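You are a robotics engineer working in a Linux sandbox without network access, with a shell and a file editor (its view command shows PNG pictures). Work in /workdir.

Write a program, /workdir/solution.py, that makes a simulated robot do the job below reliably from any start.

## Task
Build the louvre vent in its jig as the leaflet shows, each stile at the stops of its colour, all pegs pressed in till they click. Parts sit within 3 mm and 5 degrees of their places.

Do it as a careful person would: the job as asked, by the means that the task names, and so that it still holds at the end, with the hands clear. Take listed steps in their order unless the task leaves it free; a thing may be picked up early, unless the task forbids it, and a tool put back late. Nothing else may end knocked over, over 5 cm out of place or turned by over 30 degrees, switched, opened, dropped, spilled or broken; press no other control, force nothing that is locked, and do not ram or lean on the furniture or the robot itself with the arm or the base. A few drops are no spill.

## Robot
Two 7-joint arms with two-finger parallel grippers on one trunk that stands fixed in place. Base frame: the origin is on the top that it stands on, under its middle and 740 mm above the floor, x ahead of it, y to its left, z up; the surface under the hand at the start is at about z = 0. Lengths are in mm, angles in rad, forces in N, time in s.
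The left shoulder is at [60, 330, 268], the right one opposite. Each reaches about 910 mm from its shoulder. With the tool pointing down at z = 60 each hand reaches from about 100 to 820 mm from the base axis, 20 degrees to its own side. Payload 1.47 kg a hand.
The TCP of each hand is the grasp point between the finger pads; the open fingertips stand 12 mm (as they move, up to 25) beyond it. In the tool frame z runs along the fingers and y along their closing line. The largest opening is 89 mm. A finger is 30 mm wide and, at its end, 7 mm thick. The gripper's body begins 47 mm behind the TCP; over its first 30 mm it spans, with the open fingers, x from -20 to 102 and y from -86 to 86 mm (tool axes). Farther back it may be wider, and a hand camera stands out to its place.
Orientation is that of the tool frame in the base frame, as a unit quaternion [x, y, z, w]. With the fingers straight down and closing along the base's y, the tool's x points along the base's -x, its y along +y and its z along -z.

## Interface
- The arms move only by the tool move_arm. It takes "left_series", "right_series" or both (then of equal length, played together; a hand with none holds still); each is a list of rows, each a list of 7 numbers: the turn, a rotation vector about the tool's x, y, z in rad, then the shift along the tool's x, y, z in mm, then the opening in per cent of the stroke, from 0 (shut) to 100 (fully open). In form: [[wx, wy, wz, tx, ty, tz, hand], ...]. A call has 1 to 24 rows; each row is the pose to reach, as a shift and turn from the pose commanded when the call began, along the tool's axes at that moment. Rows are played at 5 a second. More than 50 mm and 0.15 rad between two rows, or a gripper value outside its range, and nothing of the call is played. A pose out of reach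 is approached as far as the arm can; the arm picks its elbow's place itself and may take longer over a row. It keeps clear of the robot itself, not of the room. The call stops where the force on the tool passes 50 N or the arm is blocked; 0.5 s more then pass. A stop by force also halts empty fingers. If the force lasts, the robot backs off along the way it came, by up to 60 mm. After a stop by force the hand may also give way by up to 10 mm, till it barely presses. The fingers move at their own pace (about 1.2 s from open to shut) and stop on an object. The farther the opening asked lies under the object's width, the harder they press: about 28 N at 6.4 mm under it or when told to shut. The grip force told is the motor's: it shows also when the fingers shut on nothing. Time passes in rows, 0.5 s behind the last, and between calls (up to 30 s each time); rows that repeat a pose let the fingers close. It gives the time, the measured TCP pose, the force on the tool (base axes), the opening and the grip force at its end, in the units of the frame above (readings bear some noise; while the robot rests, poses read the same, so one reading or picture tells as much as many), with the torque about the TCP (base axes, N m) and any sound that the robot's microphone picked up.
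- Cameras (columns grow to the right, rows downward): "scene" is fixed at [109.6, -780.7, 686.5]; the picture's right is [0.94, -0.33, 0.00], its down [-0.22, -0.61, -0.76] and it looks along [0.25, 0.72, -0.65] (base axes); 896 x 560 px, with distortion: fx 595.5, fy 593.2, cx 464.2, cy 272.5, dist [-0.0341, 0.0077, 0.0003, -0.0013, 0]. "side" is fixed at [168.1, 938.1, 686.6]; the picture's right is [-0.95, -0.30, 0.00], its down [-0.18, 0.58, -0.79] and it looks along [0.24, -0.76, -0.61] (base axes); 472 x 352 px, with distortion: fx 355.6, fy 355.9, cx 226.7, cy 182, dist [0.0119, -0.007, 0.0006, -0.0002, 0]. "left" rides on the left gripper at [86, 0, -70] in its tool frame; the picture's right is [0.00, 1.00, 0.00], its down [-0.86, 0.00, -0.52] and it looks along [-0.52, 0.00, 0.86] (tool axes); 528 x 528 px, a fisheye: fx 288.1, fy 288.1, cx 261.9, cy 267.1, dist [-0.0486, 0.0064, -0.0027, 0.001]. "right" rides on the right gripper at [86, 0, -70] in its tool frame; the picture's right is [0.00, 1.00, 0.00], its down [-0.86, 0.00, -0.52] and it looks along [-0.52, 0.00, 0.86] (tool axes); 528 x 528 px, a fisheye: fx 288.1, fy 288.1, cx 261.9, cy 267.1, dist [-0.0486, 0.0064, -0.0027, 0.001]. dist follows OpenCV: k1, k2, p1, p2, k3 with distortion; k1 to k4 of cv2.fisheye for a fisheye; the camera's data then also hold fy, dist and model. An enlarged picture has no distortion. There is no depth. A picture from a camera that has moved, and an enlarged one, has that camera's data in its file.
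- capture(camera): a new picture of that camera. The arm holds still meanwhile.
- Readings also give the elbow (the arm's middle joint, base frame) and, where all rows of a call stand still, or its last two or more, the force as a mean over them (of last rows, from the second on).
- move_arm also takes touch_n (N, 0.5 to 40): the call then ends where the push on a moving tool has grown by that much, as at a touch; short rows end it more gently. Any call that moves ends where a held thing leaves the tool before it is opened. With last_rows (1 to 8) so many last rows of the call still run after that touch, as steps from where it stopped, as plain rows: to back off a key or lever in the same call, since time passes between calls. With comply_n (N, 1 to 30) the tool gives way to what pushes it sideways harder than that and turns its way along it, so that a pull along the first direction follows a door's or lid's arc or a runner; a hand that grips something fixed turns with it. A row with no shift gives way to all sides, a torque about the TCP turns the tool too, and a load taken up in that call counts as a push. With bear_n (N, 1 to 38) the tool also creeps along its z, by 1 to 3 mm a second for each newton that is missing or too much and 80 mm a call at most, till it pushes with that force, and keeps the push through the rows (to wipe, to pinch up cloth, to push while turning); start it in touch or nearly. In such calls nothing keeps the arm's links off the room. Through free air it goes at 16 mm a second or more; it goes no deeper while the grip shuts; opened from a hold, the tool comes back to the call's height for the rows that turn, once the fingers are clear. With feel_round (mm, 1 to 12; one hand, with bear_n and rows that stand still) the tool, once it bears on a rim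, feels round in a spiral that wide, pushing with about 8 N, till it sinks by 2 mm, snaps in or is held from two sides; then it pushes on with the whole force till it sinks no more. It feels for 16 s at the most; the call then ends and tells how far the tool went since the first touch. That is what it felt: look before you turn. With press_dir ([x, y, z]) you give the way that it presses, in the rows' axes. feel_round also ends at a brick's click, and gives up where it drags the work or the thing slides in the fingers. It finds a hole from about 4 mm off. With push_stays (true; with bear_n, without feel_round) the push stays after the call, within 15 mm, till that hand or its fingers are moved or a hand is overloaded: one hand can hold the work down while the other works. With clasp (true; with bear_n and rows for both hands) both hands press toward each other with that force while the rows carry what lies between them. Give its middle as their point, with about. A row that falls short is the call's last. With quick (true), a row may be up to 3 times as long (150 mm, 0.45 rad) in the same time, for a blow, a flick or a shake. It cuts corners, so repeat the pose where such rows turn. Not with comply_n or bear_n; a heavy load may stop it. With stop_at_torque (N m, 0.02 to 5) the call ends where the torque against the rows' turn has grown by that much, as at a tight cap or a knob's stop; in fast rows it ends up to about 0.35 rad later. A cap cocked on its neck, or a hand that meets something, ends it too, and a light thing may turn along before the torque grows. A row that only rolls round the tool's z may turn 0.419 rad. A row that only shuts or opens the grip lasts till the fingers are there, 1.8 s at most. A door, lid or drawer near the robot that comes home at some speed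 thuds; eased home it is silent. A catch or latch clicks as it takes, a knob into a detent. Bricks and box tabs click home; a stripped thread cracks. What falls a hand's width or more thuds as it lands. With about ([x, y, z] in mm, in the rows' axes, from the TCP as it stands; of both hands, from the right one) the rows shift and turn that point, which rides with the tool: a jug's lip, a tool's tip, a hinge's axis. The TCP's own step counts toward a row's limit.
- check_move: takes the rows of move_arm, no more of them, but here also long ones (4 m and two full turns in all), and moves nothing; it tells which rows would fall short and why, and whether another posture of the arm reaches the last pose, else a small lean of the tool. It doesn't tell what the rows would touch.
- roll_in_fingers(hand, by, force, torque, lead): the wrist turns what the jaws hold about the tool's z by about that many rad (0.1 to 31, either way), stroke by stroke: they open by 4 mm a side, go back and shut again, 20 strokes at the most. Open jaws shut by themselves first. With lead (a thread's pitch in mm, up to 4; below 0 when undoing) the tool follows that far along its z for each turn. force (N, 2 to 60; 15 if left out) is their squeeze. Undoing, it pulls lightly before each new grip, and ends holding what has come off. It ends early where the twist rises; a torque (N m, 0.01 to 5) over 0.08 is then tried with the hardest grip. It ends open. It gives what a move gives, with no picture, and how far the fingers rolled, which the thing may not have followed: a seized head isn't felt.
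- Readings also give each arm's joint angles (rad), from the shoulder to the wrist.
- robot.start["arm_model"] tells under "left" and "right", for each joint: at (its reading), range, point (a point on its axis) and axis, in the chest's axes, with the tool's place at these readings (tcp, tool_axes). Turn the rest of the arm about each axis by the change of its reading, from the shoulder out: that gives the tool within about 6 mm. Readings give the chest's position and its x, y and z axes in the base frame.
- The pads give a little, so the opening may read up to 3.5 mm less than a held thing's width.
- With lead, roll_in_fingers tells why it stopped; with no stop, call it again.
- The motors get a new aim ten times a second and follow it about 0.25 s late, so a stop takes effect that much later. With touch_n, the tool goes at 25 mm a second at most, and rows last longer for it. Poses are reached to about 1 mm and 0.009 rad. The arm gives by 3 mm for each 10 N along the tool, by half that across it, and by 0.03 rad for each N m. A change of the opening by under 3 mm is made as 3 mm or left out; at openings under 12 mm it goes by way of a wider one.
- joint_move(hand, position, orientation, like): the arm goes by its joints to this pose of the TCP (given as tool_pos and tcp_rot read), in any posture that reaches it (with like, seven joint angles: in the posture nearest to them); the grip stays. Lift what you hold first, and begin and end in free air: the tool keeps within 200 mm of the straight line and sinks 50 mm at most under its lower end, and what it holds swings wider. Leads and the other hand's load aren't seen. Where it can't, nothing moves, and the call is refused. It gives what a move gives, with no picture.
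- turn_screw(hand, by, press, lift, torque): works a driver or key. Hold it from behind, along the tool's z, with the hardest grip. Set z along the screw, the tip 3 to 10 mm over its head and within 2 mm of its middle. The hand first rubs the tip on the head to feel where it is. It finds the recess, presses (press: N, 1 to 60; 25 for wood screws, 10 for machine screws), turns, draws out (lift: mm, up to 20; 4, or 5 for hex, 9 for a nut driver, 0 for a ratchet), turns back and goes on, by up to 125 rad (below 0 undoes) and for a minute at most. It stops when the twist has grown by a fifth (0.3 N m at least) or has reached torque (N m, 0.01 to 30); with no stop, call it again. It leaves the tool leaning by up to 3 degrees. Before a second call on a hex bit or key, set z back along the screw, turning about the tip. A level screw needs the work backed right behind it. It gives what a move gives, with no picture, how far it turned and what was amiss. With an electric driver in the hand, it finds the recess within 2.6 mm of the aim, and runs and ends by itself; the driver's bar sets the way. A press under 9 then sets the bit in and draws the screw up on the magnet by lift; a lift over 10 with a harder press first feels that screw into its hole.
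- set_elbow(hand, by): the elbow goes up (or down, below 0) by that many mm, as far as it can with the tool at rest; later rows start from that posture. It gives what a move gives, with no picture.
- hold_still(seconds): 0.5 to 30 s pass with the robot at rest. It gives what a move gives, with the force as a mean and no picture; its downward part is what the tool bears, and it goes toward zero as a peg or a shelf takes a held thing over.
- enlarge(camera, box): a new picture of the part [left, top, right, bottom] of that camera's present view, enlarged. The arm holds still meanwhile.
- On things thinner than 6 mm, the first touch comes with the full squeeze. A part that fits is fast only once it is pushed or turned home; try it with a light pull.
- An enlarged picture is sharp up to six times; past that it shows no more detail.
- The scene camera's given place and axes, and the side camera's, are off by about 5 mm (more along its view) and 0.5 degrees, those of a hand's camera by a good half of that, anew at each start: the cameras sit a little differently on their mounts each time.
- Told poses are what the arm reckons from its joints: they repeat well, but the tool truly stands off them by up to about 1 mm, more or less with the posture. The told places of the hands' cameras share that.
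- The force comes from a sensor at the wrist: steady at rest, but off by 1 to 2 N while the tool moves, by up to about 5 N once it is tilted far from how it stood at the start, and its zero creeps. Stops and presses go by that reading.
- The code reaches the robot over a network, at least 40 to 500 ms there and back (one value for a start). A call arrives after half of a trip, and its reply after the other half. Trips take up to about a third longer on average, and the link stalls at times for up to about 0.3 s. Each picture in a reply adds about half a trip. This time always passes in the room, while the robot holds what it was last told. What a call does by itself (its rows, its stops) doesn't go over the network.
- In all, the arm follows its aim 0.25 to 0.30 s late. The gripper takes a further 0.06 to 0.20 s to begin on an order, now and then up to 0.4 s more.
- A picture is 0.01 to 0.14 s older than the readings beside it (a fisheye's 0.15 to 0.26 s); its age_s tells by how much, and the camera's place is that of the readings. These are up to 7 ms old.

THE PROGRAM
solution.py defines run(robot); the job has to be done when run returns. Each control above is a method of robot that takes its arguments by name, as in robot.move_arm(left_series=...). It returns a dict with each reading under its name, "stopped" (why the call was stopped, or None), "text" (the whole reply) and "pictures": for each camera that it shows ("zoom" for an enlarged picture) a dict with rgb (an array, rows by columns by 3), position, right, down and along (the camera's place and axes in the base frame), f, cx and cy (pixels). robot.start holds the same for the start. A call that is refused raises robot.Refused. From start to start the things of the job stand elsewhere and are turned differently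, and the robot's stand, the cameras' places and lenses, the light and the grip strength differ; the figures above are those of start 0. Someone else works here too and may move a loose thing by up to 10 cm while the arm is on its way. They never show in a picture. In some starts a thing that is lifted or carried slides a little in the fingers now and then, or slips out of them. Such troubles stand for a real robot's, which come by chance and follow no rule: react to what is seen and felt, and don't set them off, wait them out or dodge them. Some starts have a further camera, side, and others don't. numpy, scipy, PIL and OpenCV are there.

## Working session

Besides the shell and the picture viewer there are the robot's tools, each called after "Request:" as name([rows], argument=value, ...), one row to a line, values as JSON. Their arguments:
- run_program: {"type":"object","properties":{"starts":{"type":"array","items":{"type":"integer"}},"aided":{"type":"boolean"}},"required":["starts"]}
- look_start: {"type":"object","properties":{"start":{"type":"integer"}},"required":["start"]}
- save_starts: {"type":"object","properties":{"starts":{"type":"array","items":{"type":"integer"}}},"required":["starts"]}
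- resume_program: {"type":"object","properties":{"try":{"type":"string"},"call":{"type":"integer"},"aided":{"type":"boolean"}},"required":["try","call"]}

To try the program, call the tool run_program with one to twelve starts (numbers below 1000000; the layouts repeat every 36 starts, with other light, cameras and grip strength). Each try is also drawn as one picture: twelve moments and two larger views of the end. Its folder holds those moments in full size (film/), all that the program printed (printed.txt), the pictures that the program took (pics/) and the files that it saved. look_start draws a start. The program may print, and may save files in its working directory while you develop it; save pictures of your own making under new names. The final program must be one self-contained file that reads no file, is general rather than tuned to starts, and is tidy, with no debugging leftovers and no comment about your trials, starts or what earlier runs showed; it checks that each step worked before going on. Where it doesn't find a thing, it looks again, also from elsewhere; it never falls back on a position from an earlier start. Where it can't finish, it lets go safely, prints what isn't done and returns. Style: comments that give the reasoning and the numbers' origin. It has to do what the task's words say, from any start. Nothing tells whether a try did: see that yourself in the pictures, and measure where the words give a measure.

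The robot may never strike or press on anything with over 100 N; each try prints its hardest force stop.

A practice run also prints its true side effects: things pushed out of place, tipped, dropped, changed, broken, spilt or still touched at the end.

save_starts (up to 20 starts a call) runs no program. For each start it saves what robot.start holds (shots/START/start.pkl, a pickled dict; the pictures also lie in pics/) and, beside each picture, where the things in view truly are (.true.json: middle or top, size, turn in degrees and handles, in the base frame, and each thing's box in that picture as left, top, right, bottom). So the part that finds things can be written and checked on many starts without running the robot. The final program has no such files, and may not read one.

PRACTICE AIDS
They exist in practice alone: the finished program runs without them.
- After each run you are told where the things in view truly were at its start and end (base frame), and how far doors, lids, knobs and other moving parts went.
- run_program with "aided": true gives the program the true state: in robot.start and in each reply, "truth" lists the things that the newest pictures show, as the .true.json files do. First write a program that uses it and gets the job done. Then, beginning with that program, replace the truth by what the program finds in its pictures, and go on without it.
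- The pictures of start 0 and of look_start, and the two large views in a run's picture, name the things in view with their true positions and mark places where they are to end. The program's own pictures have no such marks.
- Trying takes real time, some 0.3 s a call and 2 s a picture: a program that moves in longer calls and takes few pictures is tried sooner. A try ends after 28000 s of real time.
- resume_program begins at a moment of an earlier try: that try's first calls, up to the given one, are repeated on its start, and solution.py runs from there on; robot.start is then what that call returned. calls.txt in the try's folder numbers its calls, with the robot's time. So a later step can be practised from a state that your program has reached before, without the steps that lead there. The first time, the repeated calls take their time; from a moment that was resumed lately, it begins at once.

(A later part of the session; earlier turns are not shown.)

```bash
cd /workdir && sed -n 420,840p src/g_steps.py; cat src/h_run.py
```

```text
    def unload(self):
        """Get the hands empty after a trouble."""
        for arm in self.both:
            thing = arm.load
            if thing and arm.gap < arm.width - 3:
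                thing.place, arm.load = arm.tool @ inv(arm.grip), None
                self.lose(thing, arm.taken_from)
                arm.move(arm.aimed @ shift(z=-40), stride=12)
            elif thing and isinstance(thing.shape, Peg) and arm.taken_from[2, 2] > 0.9:
                self.lay_down(arm, arm.taken_from)      # back into its hole: on the bench it would roll
            elif thing:
                arm.move(shift(z=50) @ arm.aimed)
                places = self.free_places(thing, arm.taken_from, face_of(arm.grip))
                releases = [tipped(thing.shape, place, face_of(arm.grip)) for place in places]
                release = self.seat_for(arm, thing, arm.grip, arm.width, releases)
                if release is None:
                    raise Stuck(f"there is no room to lay the {thing.shape.name} down")
                self.lay_down(arm, next(place for place, other in zip(places, releases) if other is release), 60)

    # ----- Putting

    def vent(self):
        """The jig and all that is built into it so far, as one shape."""
        vent = Shape("vent")
        for thing in self.things:
            if thing.fixed and thing.shape not in (POST, LEAFLET, RACK):
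                vent.add(apply(thing.place, thing.shape.points), thing.shape.tangents @ thing.place[:3, :3].T)
                vent.boxes += thing.solids()
        return vent

    def sight(self, view, others):
        """Where the vent appears in this view. The arm's own errors change with its posture."""
        seen, share = fit([view], self.vent(), np.eye(4), [0.003, 0.003, 0.004, 1.2, 1.2, 1.2], 2.5, others)
        note("sight", share, to_six(seen))
        return seen

    def hold_over(self, arm, hover, holder=None, doubt=False):
        """Hold the load at hover, and see how it sits in the fingers and where the vent is."""
        thing = arm.load
        self.travel(arm, hover @ arm.grip @ shift(SLAT_ASIDE * (thing.shape is SLAT)))
        thing.place = arm.tool @ inv(arm.grip)
        # A peg is seen enlarged, together with the wood round its hole.
        view = arm.look(apply(thing.place, lattice(box(-14, 14, -14, 14, -10, thing.shape.length + 6), 1e4)) if holder else None)
        # Between the pads a thing can slide, and swivel about their closing line.
        spread = in_axes_of(inv(arm.grip), (0.01, 0.06, 0.003), (3, 0.7, 2))
        slips = [shift(x, 0, z) for x, z in ((0, 0), (5, 0), (-5, 0), (0, 4), (0, -4), (0, 8), (10, 0), (-10, 0))]
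        slips += [turn(EY, angle) for angle in (0.1, -0.1, 0.2, -0.2)]
        guesses = [arm.tool @ slip @ inv(arm.grip) for slip in slips]
        edge_on = thing.shape is SLAT and arm.width < 20
        if edge_on:     # only a slide lengthwise would show, and that faintly; its weight does not pull it that way
            spread = np.array([0.01, 0, 0.003, 3 if doubt else 0.1, 0.4, 0.3])
            guesses = [thing.place @ shift(x) for x in ((0, 4, -4, 8, -8) if doubt else (0,))]
        place, share = best_fit([view], thing.shape, guesses, spread, 3.0, enough=0.7)
        note("held", share, to_six(inv(thing.place) @ place))
        if share < (0.3 if edge_on else 0.4 if isinstance(thing.shape, Peg) else 0.5):
            show(view, [thing], "held")
            raise Trouble(f"the {thing.shape.name} is not in the fingers as it was")
        thing.place, arm.grip = place, inv(place) @ arm.tool
        seen = self.sight(view, thing.solids(0.5))
        if holder:
            guesses = [seen @ holder.place @ shift(y=y) for y in ((0, 3, -3, 6, -6) if holder.shape is BEAD else (0,))]
            place, share = best_fit([view], holder.shape, guesses, [0.001, 0.001, 0.005, 1, 1, 0.2], 1.5,
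                                    thing.solids(0.5) + self.solids(holder, thing, seen=seen), enough=0.62)
            note("holder", share, to_six(inv(seen @ holder.place) @ place))
            seen = place @ inv(holder.place)
        show(view, [thing, Thing(self.vent(), seen)], "held")
        return seen

    def inspect(self, arm, thing, seat):
        """Measure a part that was let go, against the vent. Returns how far it is off its seat.
        Slats are as pale as the wood round them, so fewer of their edges show."""
        # The camera is moved off the plane of a slat, to see one of its faces.
        self.travel(arm, shift(z=45 * (thing.shape is SLAT)) @ arm.aimed @ shift(z=-35), FULL_GAP)
        view, shape = arm.look(), thing.shape
        seen = self.sight(view, thing.solids(0.5))
        place, share = fit([view], shape, seen @ seat, [0.02, 0.02, 0.02, 2, 2, 2], 3.0, self.solids(thing, seen=seen))
        show(view, [Thing(shape, place), Thing(self.vent(), seen)], "inspect")
        thing.place = inv(seen) @ place
        note("inspect", shape.name, share, to_six(inv(seat) @ thing.place), thing.off(seat))
        return thing.off(seat) if share > (0.33 if shape is SLAT else 0.55) else np.inf

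    def lay_in(self, shape, seat, hover, *way):
        """Bring a long part into its seat. hover is the pose in which it is looked at, and way are
        its poses as it goes in, all in the seat's frame."""
        arm, goal = self.fetch(shape, seat)
        thing, spin = arm.load, inv(seat) @ goal
        for _ in range(3):
            into = self.hold_over(arm, seat @ hover @ spin) @ seat
            held = spin @ arm.grip
            arm.move(into @ hover @ held, into @ way[0] @ held)
            arm.move(*[into @ step @ held for step in way], stride=4, touch_n=14)
            note("in", to_six(inv(into) @ arm.tool @ inv(held)), arm.force)
            if (inv(into) @ arm.tool @ inv(held))[2, 3] < 6.5:      # past all chamfers, it drops the rest of the way
                break
            arm.move(into @ shift(z=hover[2, 3]) @ held, stride=8)
        else:
            raise Trouble(f"the {shape.name} does not go into its seat")
        self.let_go(arm)
        if self.inspect(arm, thing, goal) > 3.2:
            self.lose(thing)
            raise Gone(f"the {shape.name} is not fully in its seat")
        thing.fixed = True

    def put_stile(self, shape, side):
        """The stops' chamfers lead it in."""
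        self.lay_in(shape, flat(STILE_X * side, 0, PLATE, -np.pi / 2), shift(z=22), shift(z=14), shift(z=-2.5))

    def put_slat(self, k):
        """A slat has 1 mm of play each way, no more than the arm's own errors.

        So it goes in tipped: one end into its groove's mouth, along to that groove's floor, then
        the other end. A groove's lower wall reaches 9 mm further out than its upper one, and there
        the slat is let down onto that wall. It then slides under the upper wall's sharp lip by its
        own weight. If it were pushed down, friction at one end could wedge it like a drawer.
        """
        stiles = self.all(RED_STILE) + self.all(BLUE_STILE)
        ends = [apply(stile.place, (k * GROOVE_PITCH + GROOVE_MOUTH, 0, 40)) for stile in stiles]
        mouth = pose((ends[0] + ends[1]) / 2) @ turn(EZ, np.arctan2(*(ends[1] - ends[0])[1::-1]))
        seat = mouth @ turn(EX, np.pi / 4) @ shift(z=22 - GROOVE_LENGTH)
        arm, goal = self.fetch(SLAT, seat)
        slat, spin = arm.load, pose(rotation=(inv(seat) @ goal)[:3, :3])

        def follow(steps, **how):
            """Steps are along the slat, off the groove's middle, out of the seat, and a tip."""
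            return arm.move(*[into @ shift(x, y, z) @ turn(EY, tip) @ held for x, y, z, tip in steps], **how)

        for tries in range(3):
            short = 46.5 + tries        # the upper lip is met at 45 mm from the seat, and that may be what stopped it
            entry = [(-1.5, 2.3, 50.5, 0.05), (1.5, 2.3, 50.5, 0.05), (1.5, 2.3, short, 0), (0.3, 2.3, short, 0)]
            if arm.width < 20:      # half way to the next mouths, with its lowest edge at the stiles' tops
                self.feel_depth(arm, mouth @ shift(y=GROOVE_PITCH / 2) @ turn(EX, np.pi / 4) @ shift(0, 3.7, 21.7) @ spin)
            into = self.hold_over(arm, seat @ shift(-1.5, 2.3, 68) @ spin, doubt=tries > 0) @ seat
            held = spin @ arm.grip
            follow([(-1.5, 2.3, 68, 0), (-1.5, 2.3, 61, 0.05)])
            # In the mouths it hangs free. An end that stands on a stile pushes back with 3 N and more.
            hanging = arm.force
            entered = follow(np.repeat(entry, 2, axis=0), stride=4, touch_n=14) and np.linalg.norm(arm.force - hanging) < 2.7
            note("in", to_six(inv(into) @ arm.tool @ inv(held)), arm.force, entered)
            if entered and (arm.width < 20 or follow([(0, -2, 46.5, 0)] * 3 + [(0, -2, 41, 0), (0, -0.5, SHALLOW, 0)],
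                                                     stride=4, touch_n=20)):
                break
            follow([(0, 2.3, 68, 0)], stride=8)
        else:
            raise Trouble("the slat does not go into its grooves")
        if arm.width < 20:
            # Opened by twice 2.3 mm, the lower pad lines up with the lower wall, and bears the slat.
            arm.load = None
            arm.set_gap(12.6)
            arm.move(into @ shift(0.3, 2.3, 18) @ held, stride=4, touch_n=6)
            arm.move(into @ shift(0.3, 1, 46) @ held, opening=15, stride=12)
        else:
            self.let_go(arm)
        slat.place = seat
        arm = self.push_home(slat)
        if self.inspect(arm, slat, seat) > 8:       # what was felt may have been something else
            self.lose(slat)
            self.find_lost()
            slat = next((slat for slat in self.all(SLAT, False) if apart(slat.place, seat) < 9
                         and abs(slat.place[:3, 1] @ seat[:3, 1]) > 0.98), None)
            if slat is None:
                raise Gone("the slat is not in its grooves")
        slat.place, slat.fixed, slat.views = seat, True, []     # the grooves place it better than a picture does

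    def feel_depth(self, arm, place):
        """A slat slides in the fingers, and the camera cannot tell how deep. So it is stood on both
        stiles, which also levels it. It slants by 45 degrees there."""
        tool = place @ arm.grip
        self.travel(arm, shift(z=16) @ tool)
        for force in (10, 18):
            touched = not arm.move(shift(z=-12) @ tool, stride=2.5, touch_n=force)
            rise = arm.tool[2, 3] - tool[2, 3]
            note("depth", rise * 2 ** 0.5, touched, arm.force)
            arm.move(shift(z=rise + 12) @ tool, stride=6)
            if rise < 2.5:      # or it may still stand on one end only
                break
        if not touched:
            raise Trouble("the slat is not in the fingers as it was")
        arm.grip = shift(z=rise * 2 ** 0.5) @ arm.grip

    def push_home(self, slat):
        """Feel for a slat's upper edge with the shut fingertips, and push it home if it hangs.
        Returns the arm that did so."""
        grips = [Grip(tool, 0, 0, 0) for tool in fingers_at((0, 0, 22), 0, 0, 0)]
        choice = self.plan(slat, grips, [slat.place])
        if choice:
            arm, home = choice[0], slat.place @ choice[1].tool
            self.travel(arm, home @ shift(z=-55))       # beyond it, even if it has not slid down at all
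            arm.set_gap(0)
            touched = not arm.move(home @ shift(z=5), stride=5, touch_n=3)
            note("touch", to_six(inv(home) @ arm.tool), arm.force)
            if touched and (inv(home) @ arm.tool)[2, 3] < -3:
                arm.move(home @ shift(z=5), stride=3, touch_n=10)
                note("push", to_six(inv(home) @ arm.tool), arm.force)
            short = -(inv(home) @ arm.tool)[2, 3]
            arm.move(home @ shift(z=-35), stride=12)
        if not choice or not touched or short > 3:
            self.lose(slat)
            raise Gone("the slat is not fully in its grooves")
        return arm

    def put_rail(self, side):
        """Tipped, so that one shoulder drops between the stiles and then guides the other."""
        out = 1.5 * side
        way = [shift(x, y * out, z) @ turn(EY, tip) for x, y, z, tip in (
            (-4, 1, 40, 0.08), (-4, 1, 32, 0.08), (-4, 1, 21, 0.08), (2, 1, 21, 0.08), (2, 1, 16, 0.02),
            (1, 0.5, 10, 0), (0, 0, 4, 0), (0, 0, -2.5, 0))]
        self.lay_in(RAIL, shift(0, RAIL_Y * side, PLATE), *way)

    def put_bead(self, stile):
        self.lay_in(BEAD, stile.place @ shift(z=40), shift(z=10), shift(z=5), shift(z=-1.5))

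    def bead_on(self, stile):
        """A bead can move until both its pegs are in, and pegs that snap home shake it. So it is
        measured from above before each of them, and laid again if it has strayed before the first."""
        self.seat = seat = flat(*stile.place[:2, 3], FRAME_TOP, yaw_of(stile.place))
        for bead in [bead for bead in self.all(BEAD, True) if apart(bead.place, seat) < 40]:
            arm = self.look_over(seat[:3, 3], 260)
            if arm is None:
                return bead
            view = arm.look(apply(seat, BEAD.body(1e4) * 1.3))
            seen = self.sight(view, bead.solids(4))
            swings = [shift(x) @ turn(EZ, angle) @ shift(-x) for angle in (0.04, -0.04, 0.08, -0.08) for x in (-BUTTON_Y, BUTTON_Y)]
            place, share = best_fit([view], BEAD, [seen @ seat @ swing for swing in [np.eye(4), *swings]],
                                    [0, 0, 0.02, 2, 2, 0], 2.0, self.solids(bead, seen=seen), enough=0.65)
            note("bead", share, to_six(inv(seen @ seat) @ place), to_six(inv(seat) @ bead.place))
            show(view, [Thing(BEAD, place), Thing(self.vent(), seen)], "bead")
            if share > 0.5:
                bead.place = inv(seen) @ place
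            if (share > 0.5 and bead.off(seat) < 4) or any(bead.holds(peg) for peg in self.all(BUTTON_PEG)):
                return bead
            self.lose(bead)
        self.put_bead(stile)
        return min(self.all(BEAD, True), key=lambda bead: apart(bead.place, seat))

    def put_peg(self, shape, stile, mouth):
        """Push a peg through its holder and into the tight part of the stile's hole, which lies
        straight under mouth. Let go any higher, it would rattle there and might jump out."""
        holder = self.bead_on(stile) if shape is BUTTON_PEG else min(self.all(RAIL), key=lambda rail: apart(rail.place, mouth))
        arm, turned = self.fetch(shape, mouth @ shift(z=-10))
        peg, clicks = arm.load, arm.clicks
        upper = min((pose(hole, turned[:3, :3]) for hole in apply(holder.place, holder.shape.holes)),
                    key=lambda hole: apart(hole, mouth))
        below = (mouth - upper)[:3, 3] * (1, 1, 0)      # from the holder's hole to the stile's

        def sunk():
            return -(inv(hole) @ arm.tool @ inv(arm.grip))[2, 3]

        def dab(spot, height, stride):
            """Rubbed over the wood, the tip would swivel in the fingers. So it only comes straight down."""
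            arm.move(pose((*spot[:2, 3], height), spot[:3, :3]) @ arm.grip)
            arm.move(spot @ shift(z=-min(free + 1, PEG_DEPTH[shape] - 6)) @ arm.grip, stride=stride, touch_n=6)
            note("in", free, to_six(inv(hole) @ arm.tool @ inv(arm.grip)), arm.force, (spot - hole)[:3, 3])

        def feel_for(level, limit, offsets):
            """Try round about while the tip stands at this level. Returns the hole as it was felt:
            the camera errs along its line of sight, and the wood's true height tells how far."""
            error, felt = np.inf, hole
            for offset in offsets:
                if level - 5 < sunk() < limit:
                    error = min(error, sunk() - level)
                    felt = pose(offset + error * ray / -ray[2]) @ hole
                    arm.move(shift(z=2.5) @ arm.tool)
                    dab(felt, hole[2, 3] - sunk(), 1.5)
            return felt

        for _ in range(3):
            hole = self.hold_over(arm, upper @ shift(z=8), holder) @ upper
            ray, free = hole[:3, 3] - apply(arm.tool, CAMERA_AT), free_length(arm.grip, arm.gap)
            enough = min(PEG_THROUGH[shape] + 2, free - 1.5)
            # The tip's bevel finds a hole from 1.3 to 1.7 mm off. So the first try lies between the
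            # two holes, and the others lie about that far apart.
            ring = [np.zeros(3)] + [apply(turn(EZ, k * np.pi / 3), 1.8 * unit(ray * (1, 1, 0))) for k in (0, 3, 1, 4, 2, 5)]
            swing = [far * holder.place[:3, 1] for far in (0, 1.8, -1.8, 3.6, -3.6)]
            pinned = shape is BUTTON_PEG and any(holder.holds(other) for other in self.all(shape, True))
            dab(pose(unit(below) * min(0.7, np.linalg.norm(below) / 2)) @ hole, hole[2, 3] + 3, 3)
            hole = feel_for(0, 5, ring)
            # The last try brings the holder back to where it lay.
            feel_for(PEG_THROUGH[shape], enough, [below + offset for offset in (swing if pinned else ring)] + ring[:1])
            if sunk() >= enough:
                break
            arm.move(shift(z=8 + sunk()) @ arm.tool, stride=8)
        else:
            raise Trouble(f"the {shape.name} does not go into its hole")
        depth = sunk()
        arm.move(arm.tool)      # takes the push off
        self.let_go(arm)
        peg.place = turned @ shift(z=10 - depth)
        peg.fixed, peg.clicked = True, arm.clicks > clicks
        show(self.look_at(arm, peg), [peg], "freed")

    def ease_in(self, peg):
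        """Take a peg whose tip stands beside the lower hole, and feel round for that hole."""
        choice = self.plan(peg, standing_grips(peg), [peg.place])
        if choice is None:
            raise Trouble(f"no hand can grip the {peg.shape.name}")
        arm, grip, _ = choice
        self.grasp(peg, arm, grip)
        start, clicks = arm.tool, arm.clicks
        arm.move(*[arm.aimed] * 3, bear_n=12, feel_round=3)
        note("eased", to_six(inv(start) @ arm.tool), arm.force, arm.clicks - clicks)
        self.let_go(arm)
        peg.clicked = arm.clicks > clicks

    def press_peg(self, shape, stile, mouth):
        """Press a peg with the shut fingertips until it clicks."""
        seat, self.seat = mouth @ shift(z=-PEG_DEPTH[shape]), mouth @ shift(z=-10)
        peg = next((peg for peg in self.all(shape, True) if apart(peg.place, seat) < 30), None)
        if peg and self.failed.total() % 3 == 2 and peg.place[2, 3] - seat[2, 3] > 12:
            peg.fixed = False       # easing has not brought it into the tight part: it is put anew
        if not (peg and peg.fixed):
            self.put_peg(shape, stile, mouth)
            peg = min(self.all(shape, True), key=lambda peg: apart(peg.place, seat))
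        elif self.failed:
            self.ease_in(peg)
        if peg.clicked:
            return
        choice = self.plan(peg, pressing_grips(peg), [seat])
        if choice is None:
            raise Trouble(f"no hand can press the {shape.name}")
        arm, grip, _ = choice
        home = shift(z=seat[2, 3] - peg.place[2, 3]) @ peg.place @ grip.tool
        clicks = arm.clicks
        self.travel(arm, shift(z=26) @ home, 0)
        arm.move(shift(z=-3) @ home, stride=5, touch_n=3)
        note("touch", to_six(inv(home) @ arm.tool), arm.force)
        proud = arm.tool[2, 3] - home[2, 3]
        for force in (22, 30, 38):      # in steps: the more is missing, the harder the peg comes home
            # A peg that stands beside the stile's hole is 14 mm proud or more. A push would only throw it out.
            if arm.clicks == clicks and -2 < proud < 13.6 + self.failed.total() / 3:
                arm.move(*[arm.aimed] * 10, bear_n=force, comply_n=1)
                note("press", to_six(inv(home) @ arm.tool), arm.force, arm.clicks - clicks)
                proud = arm.tool[2, 3] - home[2, 3]
        arm.move(shift(z=28) @ home)
        peg.place, peg.clicked = shift(z=max(proud, 0) + seat[2, 3] - peg.place[2, 3]) @ peg.place, arm.clicks > clicks
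        if proud < -2 and not peg.clicked:
            self.lose(peg)
            raise Gone(f"the {shape.name} is not in its hole")
        if not peg.clicked:
            raise Trouble(f"the {shape.name} did not click")

    # ----- The job

    def attempt(self, name, step):
        """Try a step until it works. What has failed is shunned in the next try."""
        self.failed.clear()
        self.dead_ends.clear()
        fresh = True
        for _ in range(10):
            try:
                self.unload()
                for arm in self.arms:
                    if arm.wound or not fresh:
                        self.freshen(arm)
                fresh = True
                return step()
            except Gone as trouble:
                print(f"{name}: {trouble}")
            except (Trouble, self.both[0].robot.Refused) as trouble:
                print(f"{name}: {trouble}")
                self.failed[self.choice or (None, 0)] += 1
                fresh = self.failed.total() % 2
        raise Stuck("it failed ten times")

    def calibrate_arms(self):
        able = [arm for arm in self.both[::-1] if self.calibrate(arm)]
        if not able:
            raise Trouble("no hand gets round the jig to measure it")
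        self.arms = able

    def find_parts(self):
        """All of the kit, before any of it is touched: each part is also in the way of the others."""
        self.survey([RED_STILE, BLUE_STILE, RAIL], (0, -300), 380, 6)
        self.survey([SLAT, BLOCK, BEAD], (-40, 330), 360, 6)
        slats = self.all(SLAT)
        if slats:
            middle = np.mean([slat.middle[:2] for slat in slats], 0)
            self.things = [thing for thing in self.things if thing.shape is not RACK]
            self.things.append(Thing(RACK, flat(*middle, 0, yaw_of(slats[0].place)), True))
        self.search_block()
        self.survey([BUTTON_PEG], self.all(BLOCK)[0].middle if self.all(BLOCK) else (0, 300), 300, 5)

    def steps(self):
        """The leaflet's steps in their order, each with its name."""
        yield "find the jig", self.find_jig
        yield "calibrate the cameras", self.calibrate_arms
        yield "find the leaflet", self.find_leaflet
        yield "find the parts", self.find_parts
        yield "red stile", lambda: self.put_stile(RED_STILE, -1)
        yield "blue stile", lambda: self.put_stile(BLUE_STILE, 1)
        for k in range(-2, 3):
            yield f"slat {k + 3}", functools.partial(self.put_slat, k)
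        for side in (-1, 1):
            yield "rail", functools.partial(self.put_rail, side)
        stiles = self.all(RED_STILE) + self.all(BLUE_STILE)
        for step, x, stile in itertools.product((self.put_peg, self.press_peg), (RAIL_Y, -RAIL_Y), stiles):
            yield "corner peg", functools.partial(step, CORNER_PEG, stile, pose(apply(stile.place, (x, 0, 40))))
        for stile in stiles:
            yield "cover bead", functools.partial(self.put_bead, stile)
        # A button peg holds by its last millimetres only, so each is pressed before the next is fetched.
        for stile, x, step in itertools.product(stiles, (-BUTTON_Y, BUTTON_Y), (self.put_peg, self.press_peg)):
            yield "button peg", functools.partial(step, BUTTON_PEG, stile, pose(apply(stile.place, (x, 0, 52))))

    def finish(self):
        """Leave nothing in the fingers, and take the hands out of the way."""
        failures = (Trouble, Stuck, self.both[0].robot.Refused)
        with contextlib.suppress(*failures):
            self.unload()
        for arm in self.both:
            with contextlib.suppress(*failures):
                if arm.load:        # no free place was found for it: it is set down where it is
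                    arm.move(shift(z=-arm.tool[2, 3]) @ arm.aimed, stride=5, touch_n=4)
                    self.let_go(arm)
            arm.load = None
            with contextlib.suppress(*failures):
                self.park(arm)


def run(robot):
    job = Job(robot)
    try:
        for name, step in job.steps():
            job.attempt(name, step)
        print("The vent is built.")
    except Stuck as trouble:
        print(f"Not done: '{name}' and all steps after it, because {trouble}.")
    finally:
        job.finish()
```

```bash
cd /workdir && cat src/e_arm.py; cat dev/c1.py; cat dev/wrap.py
```

```text
# ---------------------------------------------------------------------------------------------
# One arm. It takes and gives poses in the jig's frame, once it has been told where that is.
# ---------------------------------------------------------------------------------------------

class Arm:
    WRIST = 220.0       # the wrist lies about this far behind the TCP
    GIVE = np.array([0.15, 0.15, 0.3])      # mm for each newton, along the tool's axes

    def __init__(self, robot, side):
        self.robot, self.side = robot, side
        self.origin, self.mount = np.eye(4), np.eye(4)
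        self.clicks = 0
        self.read(robot.start)
        self.aim, self.trust, self.opening = self.told, 1, self.gap
        chest = pose(robot.start["chest position"], np.array(robot.start["chest axes"]).T)
        model = robot.start["arm_model"][side]
        self.told_shoulder = apply(chest, model["point"][1])
        self.told_neighbour = apply(chest, robot.start["arm_model"]["left" if side == "right" else "right"]["point"][1])
        self.sense = float(np.sign(model["axis"][0][2]))        # one arm is the other's mirror image
        picture = robot.start["pictures"][side]
        self.tint = bench_tint(picture["rgb"])
        self.first_view = self.view_of(picture)
        self.camera = inv(self.told) @ self.first_view.told
        self.load = self.grip = None        # the thing in the fingers, and the tool's pose in it
        self.width = 0.0                    # what the opening read when it was gripped
        self.taken_from = None

    def read(self, reply):
        def reading(name):
            return np.array(reply[f"{self.side}_{name}"], float)

        self.told = pose(reading("tool_pos"), Rotation.from_quat(reading("tcp_rot")).as_matrix())
        self.force, self.gap, self.elbow = reading("force"), float(reading("finger_gap")), reading("elbow")
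        self.joints = reading("joint angles")
        self.stopped, self.fell_short = reply["stopped"], "out of reach" in reply["text"]
        self.clicks += any(sound in str(reply.get("heard")) for sound in ("snap", "click"))

    @property
    def tool(self):
        return inv(self.origin) @ self.told

    @property
    def aimed(self):
        return inv(self.origin) @ self.aim

    @property
    def shoulder(self):
        return apply(inv(self.origin), self.told_shoulder)

    def posture(self, tool):
        """The tool's lean, its yaw, the last joint's twist, and the wrist as seen from the shoulder.

        The last joint ends where the camera points back at the shoulder, so the yaw is counted
        on from the opposite side: a way between two such yaws never passes that end.
        """
        fingers = tool[:3, 2]
        lean = unit(np.cross(-EZ, fingers)) * np.arccos(np.clip(-fingers[2], -1, 1))
        wrist = tool[:3, 3] - self.WRIST * fingers - self.shoulder
        outward = np.arctan2(wrist[1], wrist[0]) - np.pi
        twist = wrap(yaw_of(turn(-lean) @ tool @ DOWN) - outward)
        return lean, outward + twist, twist, wrist

    def cramp(self, tool):
        """By how many mm a pose lies too near the shoulder; below 0 if it does not.

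        check_move finds an upright tool in reach from about 190 mm off the shoulder. But once the
        wrist's bending joint (by the arm's model, 247 mm behind the TCP and 76 mm aside) is within
        168 mm of it, the elbow is bent to its end and swings far out. An arm that stands well to
        the jig's right has furniture there.
        """
        fingers = tool[:3, 2]
        behind = tool[:3, 3] - 247 * fingers - self.shoulder
        joint = behind - 76 * unit(behind - fingers * (fingers @ behind))
        folded = 168 - np.linalg.norm(np.maximum(joint, (-np.inf, -np.inf, 0)))
        return max(172 - np.hypot(*self.posture(tool)[3][:2]), folded if self.hemmed else -np.inf)

    @property
    def hemmed(self):
        return self.shoulder[1] < -200

    def strain(self, tool):
        """How awkward a pose is: 0 in the middle of the arm's ranges, infinite well outside."""
        _, _, twist, wrist = self.posture(tool)
        cramp, far = self.cramp(tool), np.linalg.norm(wrist)
        spot = apply(self.origin, wrist + self.shoulder)[:2]
        near = min(np.linalg.norm(spot - self.told_neighbour[:2]), np.linalg.norm(spot) + 70)
        # check_move finds an upright tool in reach up to about 710 mm off the shoulder. It keeps
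        # the wrist some 200 mm from the other shoulder, and 130 from the pole between them.
        if cramp > 0 or far > 745 or abs(twist) > 2.9 or near < 200:
            return np.inf
        return (max(0, 78 + cramp) / 30 + max(0, 38 + cramp) / 10 + max(0, far - 520) / 50
                + max(0, abs(twist) - 2) * 3 + abs(twist) / 10 + max(0, 290 - near) / 20
                + max(0, tool[:3, 2] @ self.outward(tool) - 0.15) * 3)

    def outward(self, tool):
        return unit((tool[:3, 3] - self.shoulder) * (1, 1, 0))

    def drawn_in(self, tool):
        """The pose with the fingers no longer leaning away from the shoulder. Leaning that way they
        line up with the forearm, and a tool that is led round that line ends with its wrist flipped."""
        outward = self.outward(tool)
        angle = max(0, np.arctan2(tool[:3, 2] @ outward, -tool[2, 2]))
        drawn = pose(tool[:3, 3]) @ turn(np.cross(EZ, outward), angle) @ pose(rotation=tool[:3, :3])
        return drawn if self.strain(drawn) < np.inf else tool

    def blend(self, start, end, part):
        """The pose that part of the way (0 to 1) from start to end."""
        (lean0, yaw0), (lean1, yaw1) = self.posture(start)[:2], self.posture(end)[:2]
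        return (pose(start[:3, 3] + part * (end[:3, 3] - start[:3, 3])) @ turn(lean0 + part * (lean1 - lean0))
                @ turn(EZ, yaw0 + part * (yaw1 - yaw0)) @ DOWN)

    def between(self, poses, stride, swing):
        """Poses from the first to the last, by way of the others, at most stride mm and swing rad apart."""
        path = []
        for start, end in zip(poses, poses[1:]):
            (lean0, yaw0), (lean1, yaw1) = self.posture(start)[:2], self.posture(end)[:2]
            angle = np.hypot(np.linalg.norm(lean1 - lean0) * 1.3, yaw1 - yaw0)
            count = int(np.ceil(max(apart(start, end) / stride, angle / swing, 1)))
            path += [self.blend(start, end, (k + 1) / count) for k in range(count)]
        return path

    def rows(self, path):
        rows, last = [], np.zeros(3)
        for tool in path:
            spin, way = np.split(to_six(inv(self.aimed) @ tool), 2)
            # Past half a turn a rotation vector flips, and the arm would read that as turning back.
            last = min(spin, spin - 2 * np.pi * unit(spin), key=lambda vector: np.linalg.norm(vector - last))
            rows.append([*last.tolist(), *way.tolist(), min(100.0, self.opening / FULL_GAP * 100)])
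        return {self.side + "_series": rows}

    def detour(self, start, end):
        """Half way between two poses, but 380 mm from the shoulder: clear of the arm's own foot."""
        hub = self.blend(start, end, 0.5)
        out = hub[:2, 3] - self.shoulder[:2]
        return shift(*(380 * unit(out) - out)) @ hub

    def can_follow(self, poses):
        path = self.between([self.aimed, *poses], 2000, 1.2)
        try:
            return "fall short" not in self.robot.check_move(**self.rows(path))["text"]
        except self.robot.Refused:
            return False

    def reaches(self, poses):
        """Whether the arm gets to the first pose, straight or round about, and on through the others."""
        return self.can_follow(poses) or self.can_follow([self.detour(self.aimed, poses[0]), *poses])

    def move(self, *poses, opening=None, stride=40.0, **how):
        """Go through the poses. False if a touch, a force or the end of its reach stopped the arm."""
        self.opening = self.opening if opening is None else float(opening)
        path = self.between([self.aimed, *poses], stride, 0.12)
        for first in range(0, len(path), 24):
            part = path[first:first + 24]
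            self.read(self.robot.move_arm(**self.rows(part), **how))
            # Rows count from the last aim, which is not told. It is known as long as moves run
            # to their end; after a stop it is guessed from the pose and the force. Each pose
            # reached in free air then refines it: their mean evens out the joints' coarse steps.
            self.aim = self.origin @ part[-1]
            if self.stopped or "bear_n" in how:
                self.aim, self.trust = self.told @ shift(*(-self.GIVE * (self.force @ self.told[:3, :3]))), 0
            elif self.fell_short or (apart(self.aim, self.told) > 4 and np.linalg.norm(self.force) < 6):
                self.fell_short |= apart(self.aim, self.told) > 8
                self.aim, self.trust = self.told, 0
            elif np.linalg.norm(self.force) < 3 and not how:
                self.trust = min(self.trust + 1, 6)
                self.aim = self.aim @ from_six(to_six(inv(self.aim) @ self.told) / self.trust)
            if self.load and self.gap < self.width - 3:
                raise Gone(f"the {self.load.shape.name} slipped out of the fingers")
            if self.stopped or self.fell_short:
                return False
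        return True

    def set_gap(self, opening):
        self.move(self.aimed, opening=opening)

    def raise_elbow(self):
        """Turns of the tool drag the elbow aside and down, until joints come to their ends."""
        wrist = apply(self.told, (0, 0, -self.WRIST)) - self.told_shoulder
        elbow = self.elbow - self.told_shoulder
        if abs(unit(np.cross(EZ, wrist)) @ unit(elbow - unit(wrist) * (unit(wrist) @ elbow))) > (0.25 if self.hemmed else 0.35):
            self.read(self.robot.set_elbow(hand=self.side, by=250))

    def sweep(self, *poses, opening=None):
        """A long move. A swinging arm leaves its elbow behind, where it may meet the room, so
        the elbow is raised each time the wrist has gone about half a radian round the shoulder,
        and every few rows where room is short."""
        path, part = self.between([self.aimed, *poses], 40, 0.12), []
        for tool in path:
            part.append(tool)
            start, end = self.posture(self.aimed)[3][:2], self.posture(tool)[3][:2]
            swung = np.linalg.norm(end - start) > 0.45 * np.linalg.norm(start)
            if tool is path[-1] or swung or (self.hemmed and len(part) >= (4 if self.cramp(tool) > -60 else 8)):
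                before = self.aimed
                if not self.move(*part, opening=opening):
                    if self.stopped:
                        trouble = Trouble(f"the {self.side} hand was stopped on its way: {self.stopped}")
                        self.move(before)
                        self.raise_elbow()
                        raise trouble
                    return
                self.raise_elbow()
                part = []

    @property
    def wound(self):
        """The upper arm has rolled over, the wrist has flipped, or the last joint is a turn off its
        reckoned twist. The joints then work near their ends."""
        return (abs(self.joints[2]) > 2 or abs(self.joints[4]) > 1.6 or self.joints[5] < 0
                or abs(self.joints[6] + self.sense * self.posture(self.tool)[2]) > 2.2)

    def roll_back(self):
        """Turn the last joint off its end. There, the tool's pose does not tell which of its ends that is."""
        beyond = self.joints[6] - np.clip(self.joints[6], -2, 2)
        if beyond:
            path = [self.aimed @ turn(EZ, -self.sense * beyond * part) for part in np.linspace(0.125, 1, 8)]
            self.read(self.robot.move_arm(**self.rows(path)))
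            self.aim, self.trust = self.told, 0

    def unwind(self):
        """Bring the joints to the middle of their ranges, with the tool where it is, high up."""
        _, _, twist, wrist = self.posture(self.tool)
        like = [self.sense * float(np.arctan2(wrist[1], wrist[0])), 0, 0, 2.0, 0, 1.5, -self.sense * float(twist)]
        self.read(self.robot.joint_move(hand=self.side, position=self.told[:3, 3].tolist(), like=like,
                                        orientation=Rotation.from_matrix(self.told[:3, :3]).as_quat().tolist()))
        self.aim, self.trust = self.told, 0

    def view_of(self, picture):
        fingers = [(self.tool @ middle, half + 1.0) for middle, half in hand_boxes(self.gap)[:7]]
        return View(picture, inv(self.origin), self.mount, fingers, self.tint)

    def look(self, points=None):
        """A new picture; an enlarged one of the points, if some are given."""
        if points is None:
            return self.view_of(self.robot.capture(camera=self.side)["pictures"][self.side])
        pixels = self.first_view.project(apply(inv(self.tool @ self.camera), points))
        width = self.first_view.rgb.shape[1]
        half = np.clip(np.ptp(pixels, axis=0).max() / 2 + 15, width / 12, width / 3)
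        middle = np.clip((pixels.min(0) + pixels.max(0)) / 2, half + 1, width - half - 1)
        frame = np.round(np.r_[middle - half, middle + half]).astype(int).tolist()
        return self.view_of(self.robot.enlarge(camera=self.side, box=frame)["pictures"]["zoom"])

import glob,re,pickle,numpy as np
np.set_printoptions(precision=2,suppress=True)
seen=set()
for d in sorted(glob.glob('/workdir/runs/0[23][0-9]_start*'))[::-1]:
    s=d.split('start')[1]
    f=glob.glob(d+'/state04_*')
    if s in seen or not f or not glob.glob(d+'/state03_*'): continue
    seen.add(s)
    st=pickle.load(open(f[0],'rb')); n4=st['n']
    out={}
    for l in open(d+'/notes.txt'):
        m=re.match(r'\[(\d+)\] cand (.*) \[(.*)\] (\S+) (\S+) (\S+)',l)
        if m and int(m[1])<=n4 and float(m[4])>0.7 and 'peg' not in m[2]: out.setdefault(m[2].split()[-1][:4],[]).append(float(m[5]))
    cnt={k:sum(k in n for n,_ in st['things']) for k in ('stile','rail','slat','bead','corner','button')}
    arm=st['arms'][0]
    print(s,list(cnt.values()),np.log(arm['tint'][:2]/arm['tint'][1:]),' '.join(f"{k} {min(v):.2f}/{np.median(v):.2f}" for k,v in sorted(out.items())))

# ======== development wrapper ========
import pickle, base64, time, traceback, zlib
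np.set_printoptions(precision=2, suppress=True, linewidth=220)
DEV = dict(n=0, shown=0)
def fmt(a):
    if isinstance(a, (float, np.floating)): return f"{a:.2f}"
    if isinstance(a, np.ndarray) and a.shape == (6,): return f"<{np.degrees(a[:3]).round(1)} {a[3:].round(1)}>"
    return str(a).replace("\n", " / ")
NOTES = open("notes.txt", "w"); TRUTH = open("truth.txt", "w")
import builtins
def note(*args): builtins.print(f"[{DEV['n']}]", *map(fmt, args), file=NOTES, flush=True)
def print(*args, file=None, **kw):
    if file: return builtins.print(*args, file=file, **kw)
    note("!!", *args); builtins.print(f"[{DEV['n']}]", *args)
def show(view, things, tag):
    s = 2 if view.rgb.shape[0] < 600 else 1
    im = cv2.resize(view.rgb.astype(np.uint8), None, fx=s, fy=s, interpolation=cv2.INTER_CUBIC)
    for k, t in enumerate(things):
        _, px, *_ = drawn_edges(view, t.shape, t.place, things[0].solids(0.5) if k else ())
        for u in px: cv2.circle(im, tuple(np.round(((u + 0.5) * s - 0.5) * 16).astype(int)), 14, (0, 255, 0) if k == 0 else (0, 200, 255), -1, cv2.LINE_AA, 4)
    DEV['shown'] += 1
    if DEV.get('truth') and tag != 'found':
        o = DEV['job'].active.origin; m = apply(o, things[0].middle)
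        c = [t for t in DEV['truth'] if things[0].shape.name.split()[-1] in t['name'] and 'centre' in t]
        if c:
            t = min(c, key=lambda t: np.linalg.norm(t['centre'] - m)); np.linalg.norm(t['centre'] - m) < 25 and note("      true-est", tag, ((t['centre'] - m) @ o[:3, :3]).round(1))
    cv2.imwrite(f"o{DEV['n']:04d}_{tag}{DEV['shown'] if tag == 'found' else ''}.jpg", im[..., ::-1])
class Logged:
    def __init__(self, robot):
        self.r, self.start, self.Refused = robot, robot.start, robot.Refused
        self.log = open("log.txt", "w")
    def __getattr__(self, name):
        def call(**kw):
            DEV['n'] += 1
            t = time.time()
            try: r = getattr(self.r, name)(**kw)
            except self.Refused as e:
                print(DEV['n'], name, "REFUSED", e, file=self.log, flush=True); note("REFUSED", name, e); raise
            side = next((k[:-7] for k in kw if k.endswith("_series")), kw.get("hand"))
            out = [DEV['n'], name, side, {k: (len(v) if k.endswith("_series") else v) for k, v in kw.items()}, f"{time.time() - t:.1f}s"]
            if side and side + "_tool_pos" in r:
                out += [r['clock']] + [np.array(r[f"{side}_{k}"]) for k in ("tool_pos", "force", "finger_gap", "joint angles")] + [r['stopped']]
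                extra = {k: v for k, v in r.items() if k not in self.start and k != 'truth' and 'joints allow' not in k}
                if extra: out.append(extra)
            elif name == "check_move": out.append(r['text'][:200])
            if r.get('truth'): DEV['truth'] = r['truth']; print(DEV['n'], [(t['name'], list(t['centre'])) for t in r['truth'] if 'centre' in t], file=TRUTH, flush=True)
            print(*out, file=self.log, flush=True)
            return r
        return call
SHAPES = {s.name: s for s in globals().copy().values() if isinstance(s, Shape)}
def dump(job, k):
    st = dict(k=k, n=DEV['n'], active=job.active and job.active.side, things=[(t.shape.name, {a: b for a, b in vars(t).items() if a not in ('shape', 'views')}) for t in job.things],
              arms=[{a: b for a, b in vars(arm).items() if a not in ('robot', 'first_view', 'load')} for arm in job.both], back=job.back, working=[a.side for a in job.arms],
              first=[{a: b for a, b in job.both[0].robot.start['pictures'][s].items() if a != 'rgb'} for s in ('right', 'left')],
              start={a: b for a, b in job.both[0].robot.start.items() if a not in ('pictures', 'text', 'truth')})
    if job.lost: st['lost'] = [(t.shape.name, t.place, h) for t, h in job.lost]
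    DEV['k'] = k
    pickle.dump(st, open(f"{'lost' if job.lost else 'state'}{k:02d}_{DEV['n']}.pkl", "wb"))
_fetch = Job.fetch
def fetch(self, shape, seat):
    if self.lost: dump(self, DEV['k'])
    return _fetch(self, shape, seat)
Job.fetch = fetch
_sweep = Arm.sweep
def sweep(self, *poses, opening=None):
    if self.load and DEV.get('drop') is not None:
        path = self.between([self.aimed, *poses], 40, 0.12); k = max(1, int(DEV.pop('drop') * (len(path) - 2)))
        if k > 8: _sweep(self, *path[:k - 8])
        part = path[max(0, k - 8):k + 2]; rows = self.rows(part)
        for row in rows[self.side + '_series'][-3:]: row[6] = (self.width + 12) / FULL_GAP * 100
        self.read(self.robot.move_arm(**rows)); self.aim, self.trust = self.told, 0
        note("DROPPED", self.load.shape.name, to_six(self.tool @ inv(self.grip)))
        self.move(self.aimed, opening=0)
    return _sweep(self, *poses, opening=opening)
Arm.sweep = sweep
def run(robot):
    robot = Logged(robot); first = 0; real = robot.start
    if STATE:
        st = pickle.loads(zlib.decompress(base64.b64decode(STATE)))
        robot.start = dict(st['start'], text='', pictures={s: dict(p, rgb=np.zeros((528, 528, 3), np.uint8) + 60) for s, p in zip(('right', 'left'), st['first'])})
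    job = DEV['job'] = Job(robot)
    if STATE:
        first, DEV['n'] = st['k'], st['n']
        job.back, job.arms = st['back'], [a for a in job.both if a.side in st['working']]
        for arm, d in zip(job.both, st['arms']):
            vars(arm).update(d)
            if arm.side == st['active']: job.active = arm
        for name, d in st['things']:
            t = Thing(SHAPES[name], None); vars(t).update(d); job.things.append(t)
        if 'lost' in st:
            job.lost = [(Thing(SHAPES[name], place), hints) for name, place, hints in st['lost']]
            for arm in job.both:
                arm.read(real); arm.aim, arm.trust, arm.opening = arm.told, 0, arm.gap
    t0 = time.time()
    try:
        for k, (name, step) in enumerate(job.steps()):
            if k < first or any(s in name for s in SKIP): continue
            dump(job, k)
            if k >= LAST: break
            note("=====", k, name, f"{time.time() - t0:.0f}s")
            rng = np.random.default_rng([k, SEED, int(abs(robot.start['left_tool_pos'][0]) * 10)])
            DEV['drop'] = rng.uniform(0.05, 0.95) if rng.random() < DROP and any(s in name for s in DROPS) else None
            (job.attempt(name, step) if hasattr(job, 'attempt') else step())
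        else:
            dump(job, k + 1); note("===== ALL DONE")
    except Exception:
        print(traceback.format_exc()[-500:])
    if hasattr(job, 'finish') and LAST > 50: job.finish()
    print("end", k, name, f"{time.time() - t0:.0f}s", f"cpu {time.process_time():.0f}s")
```

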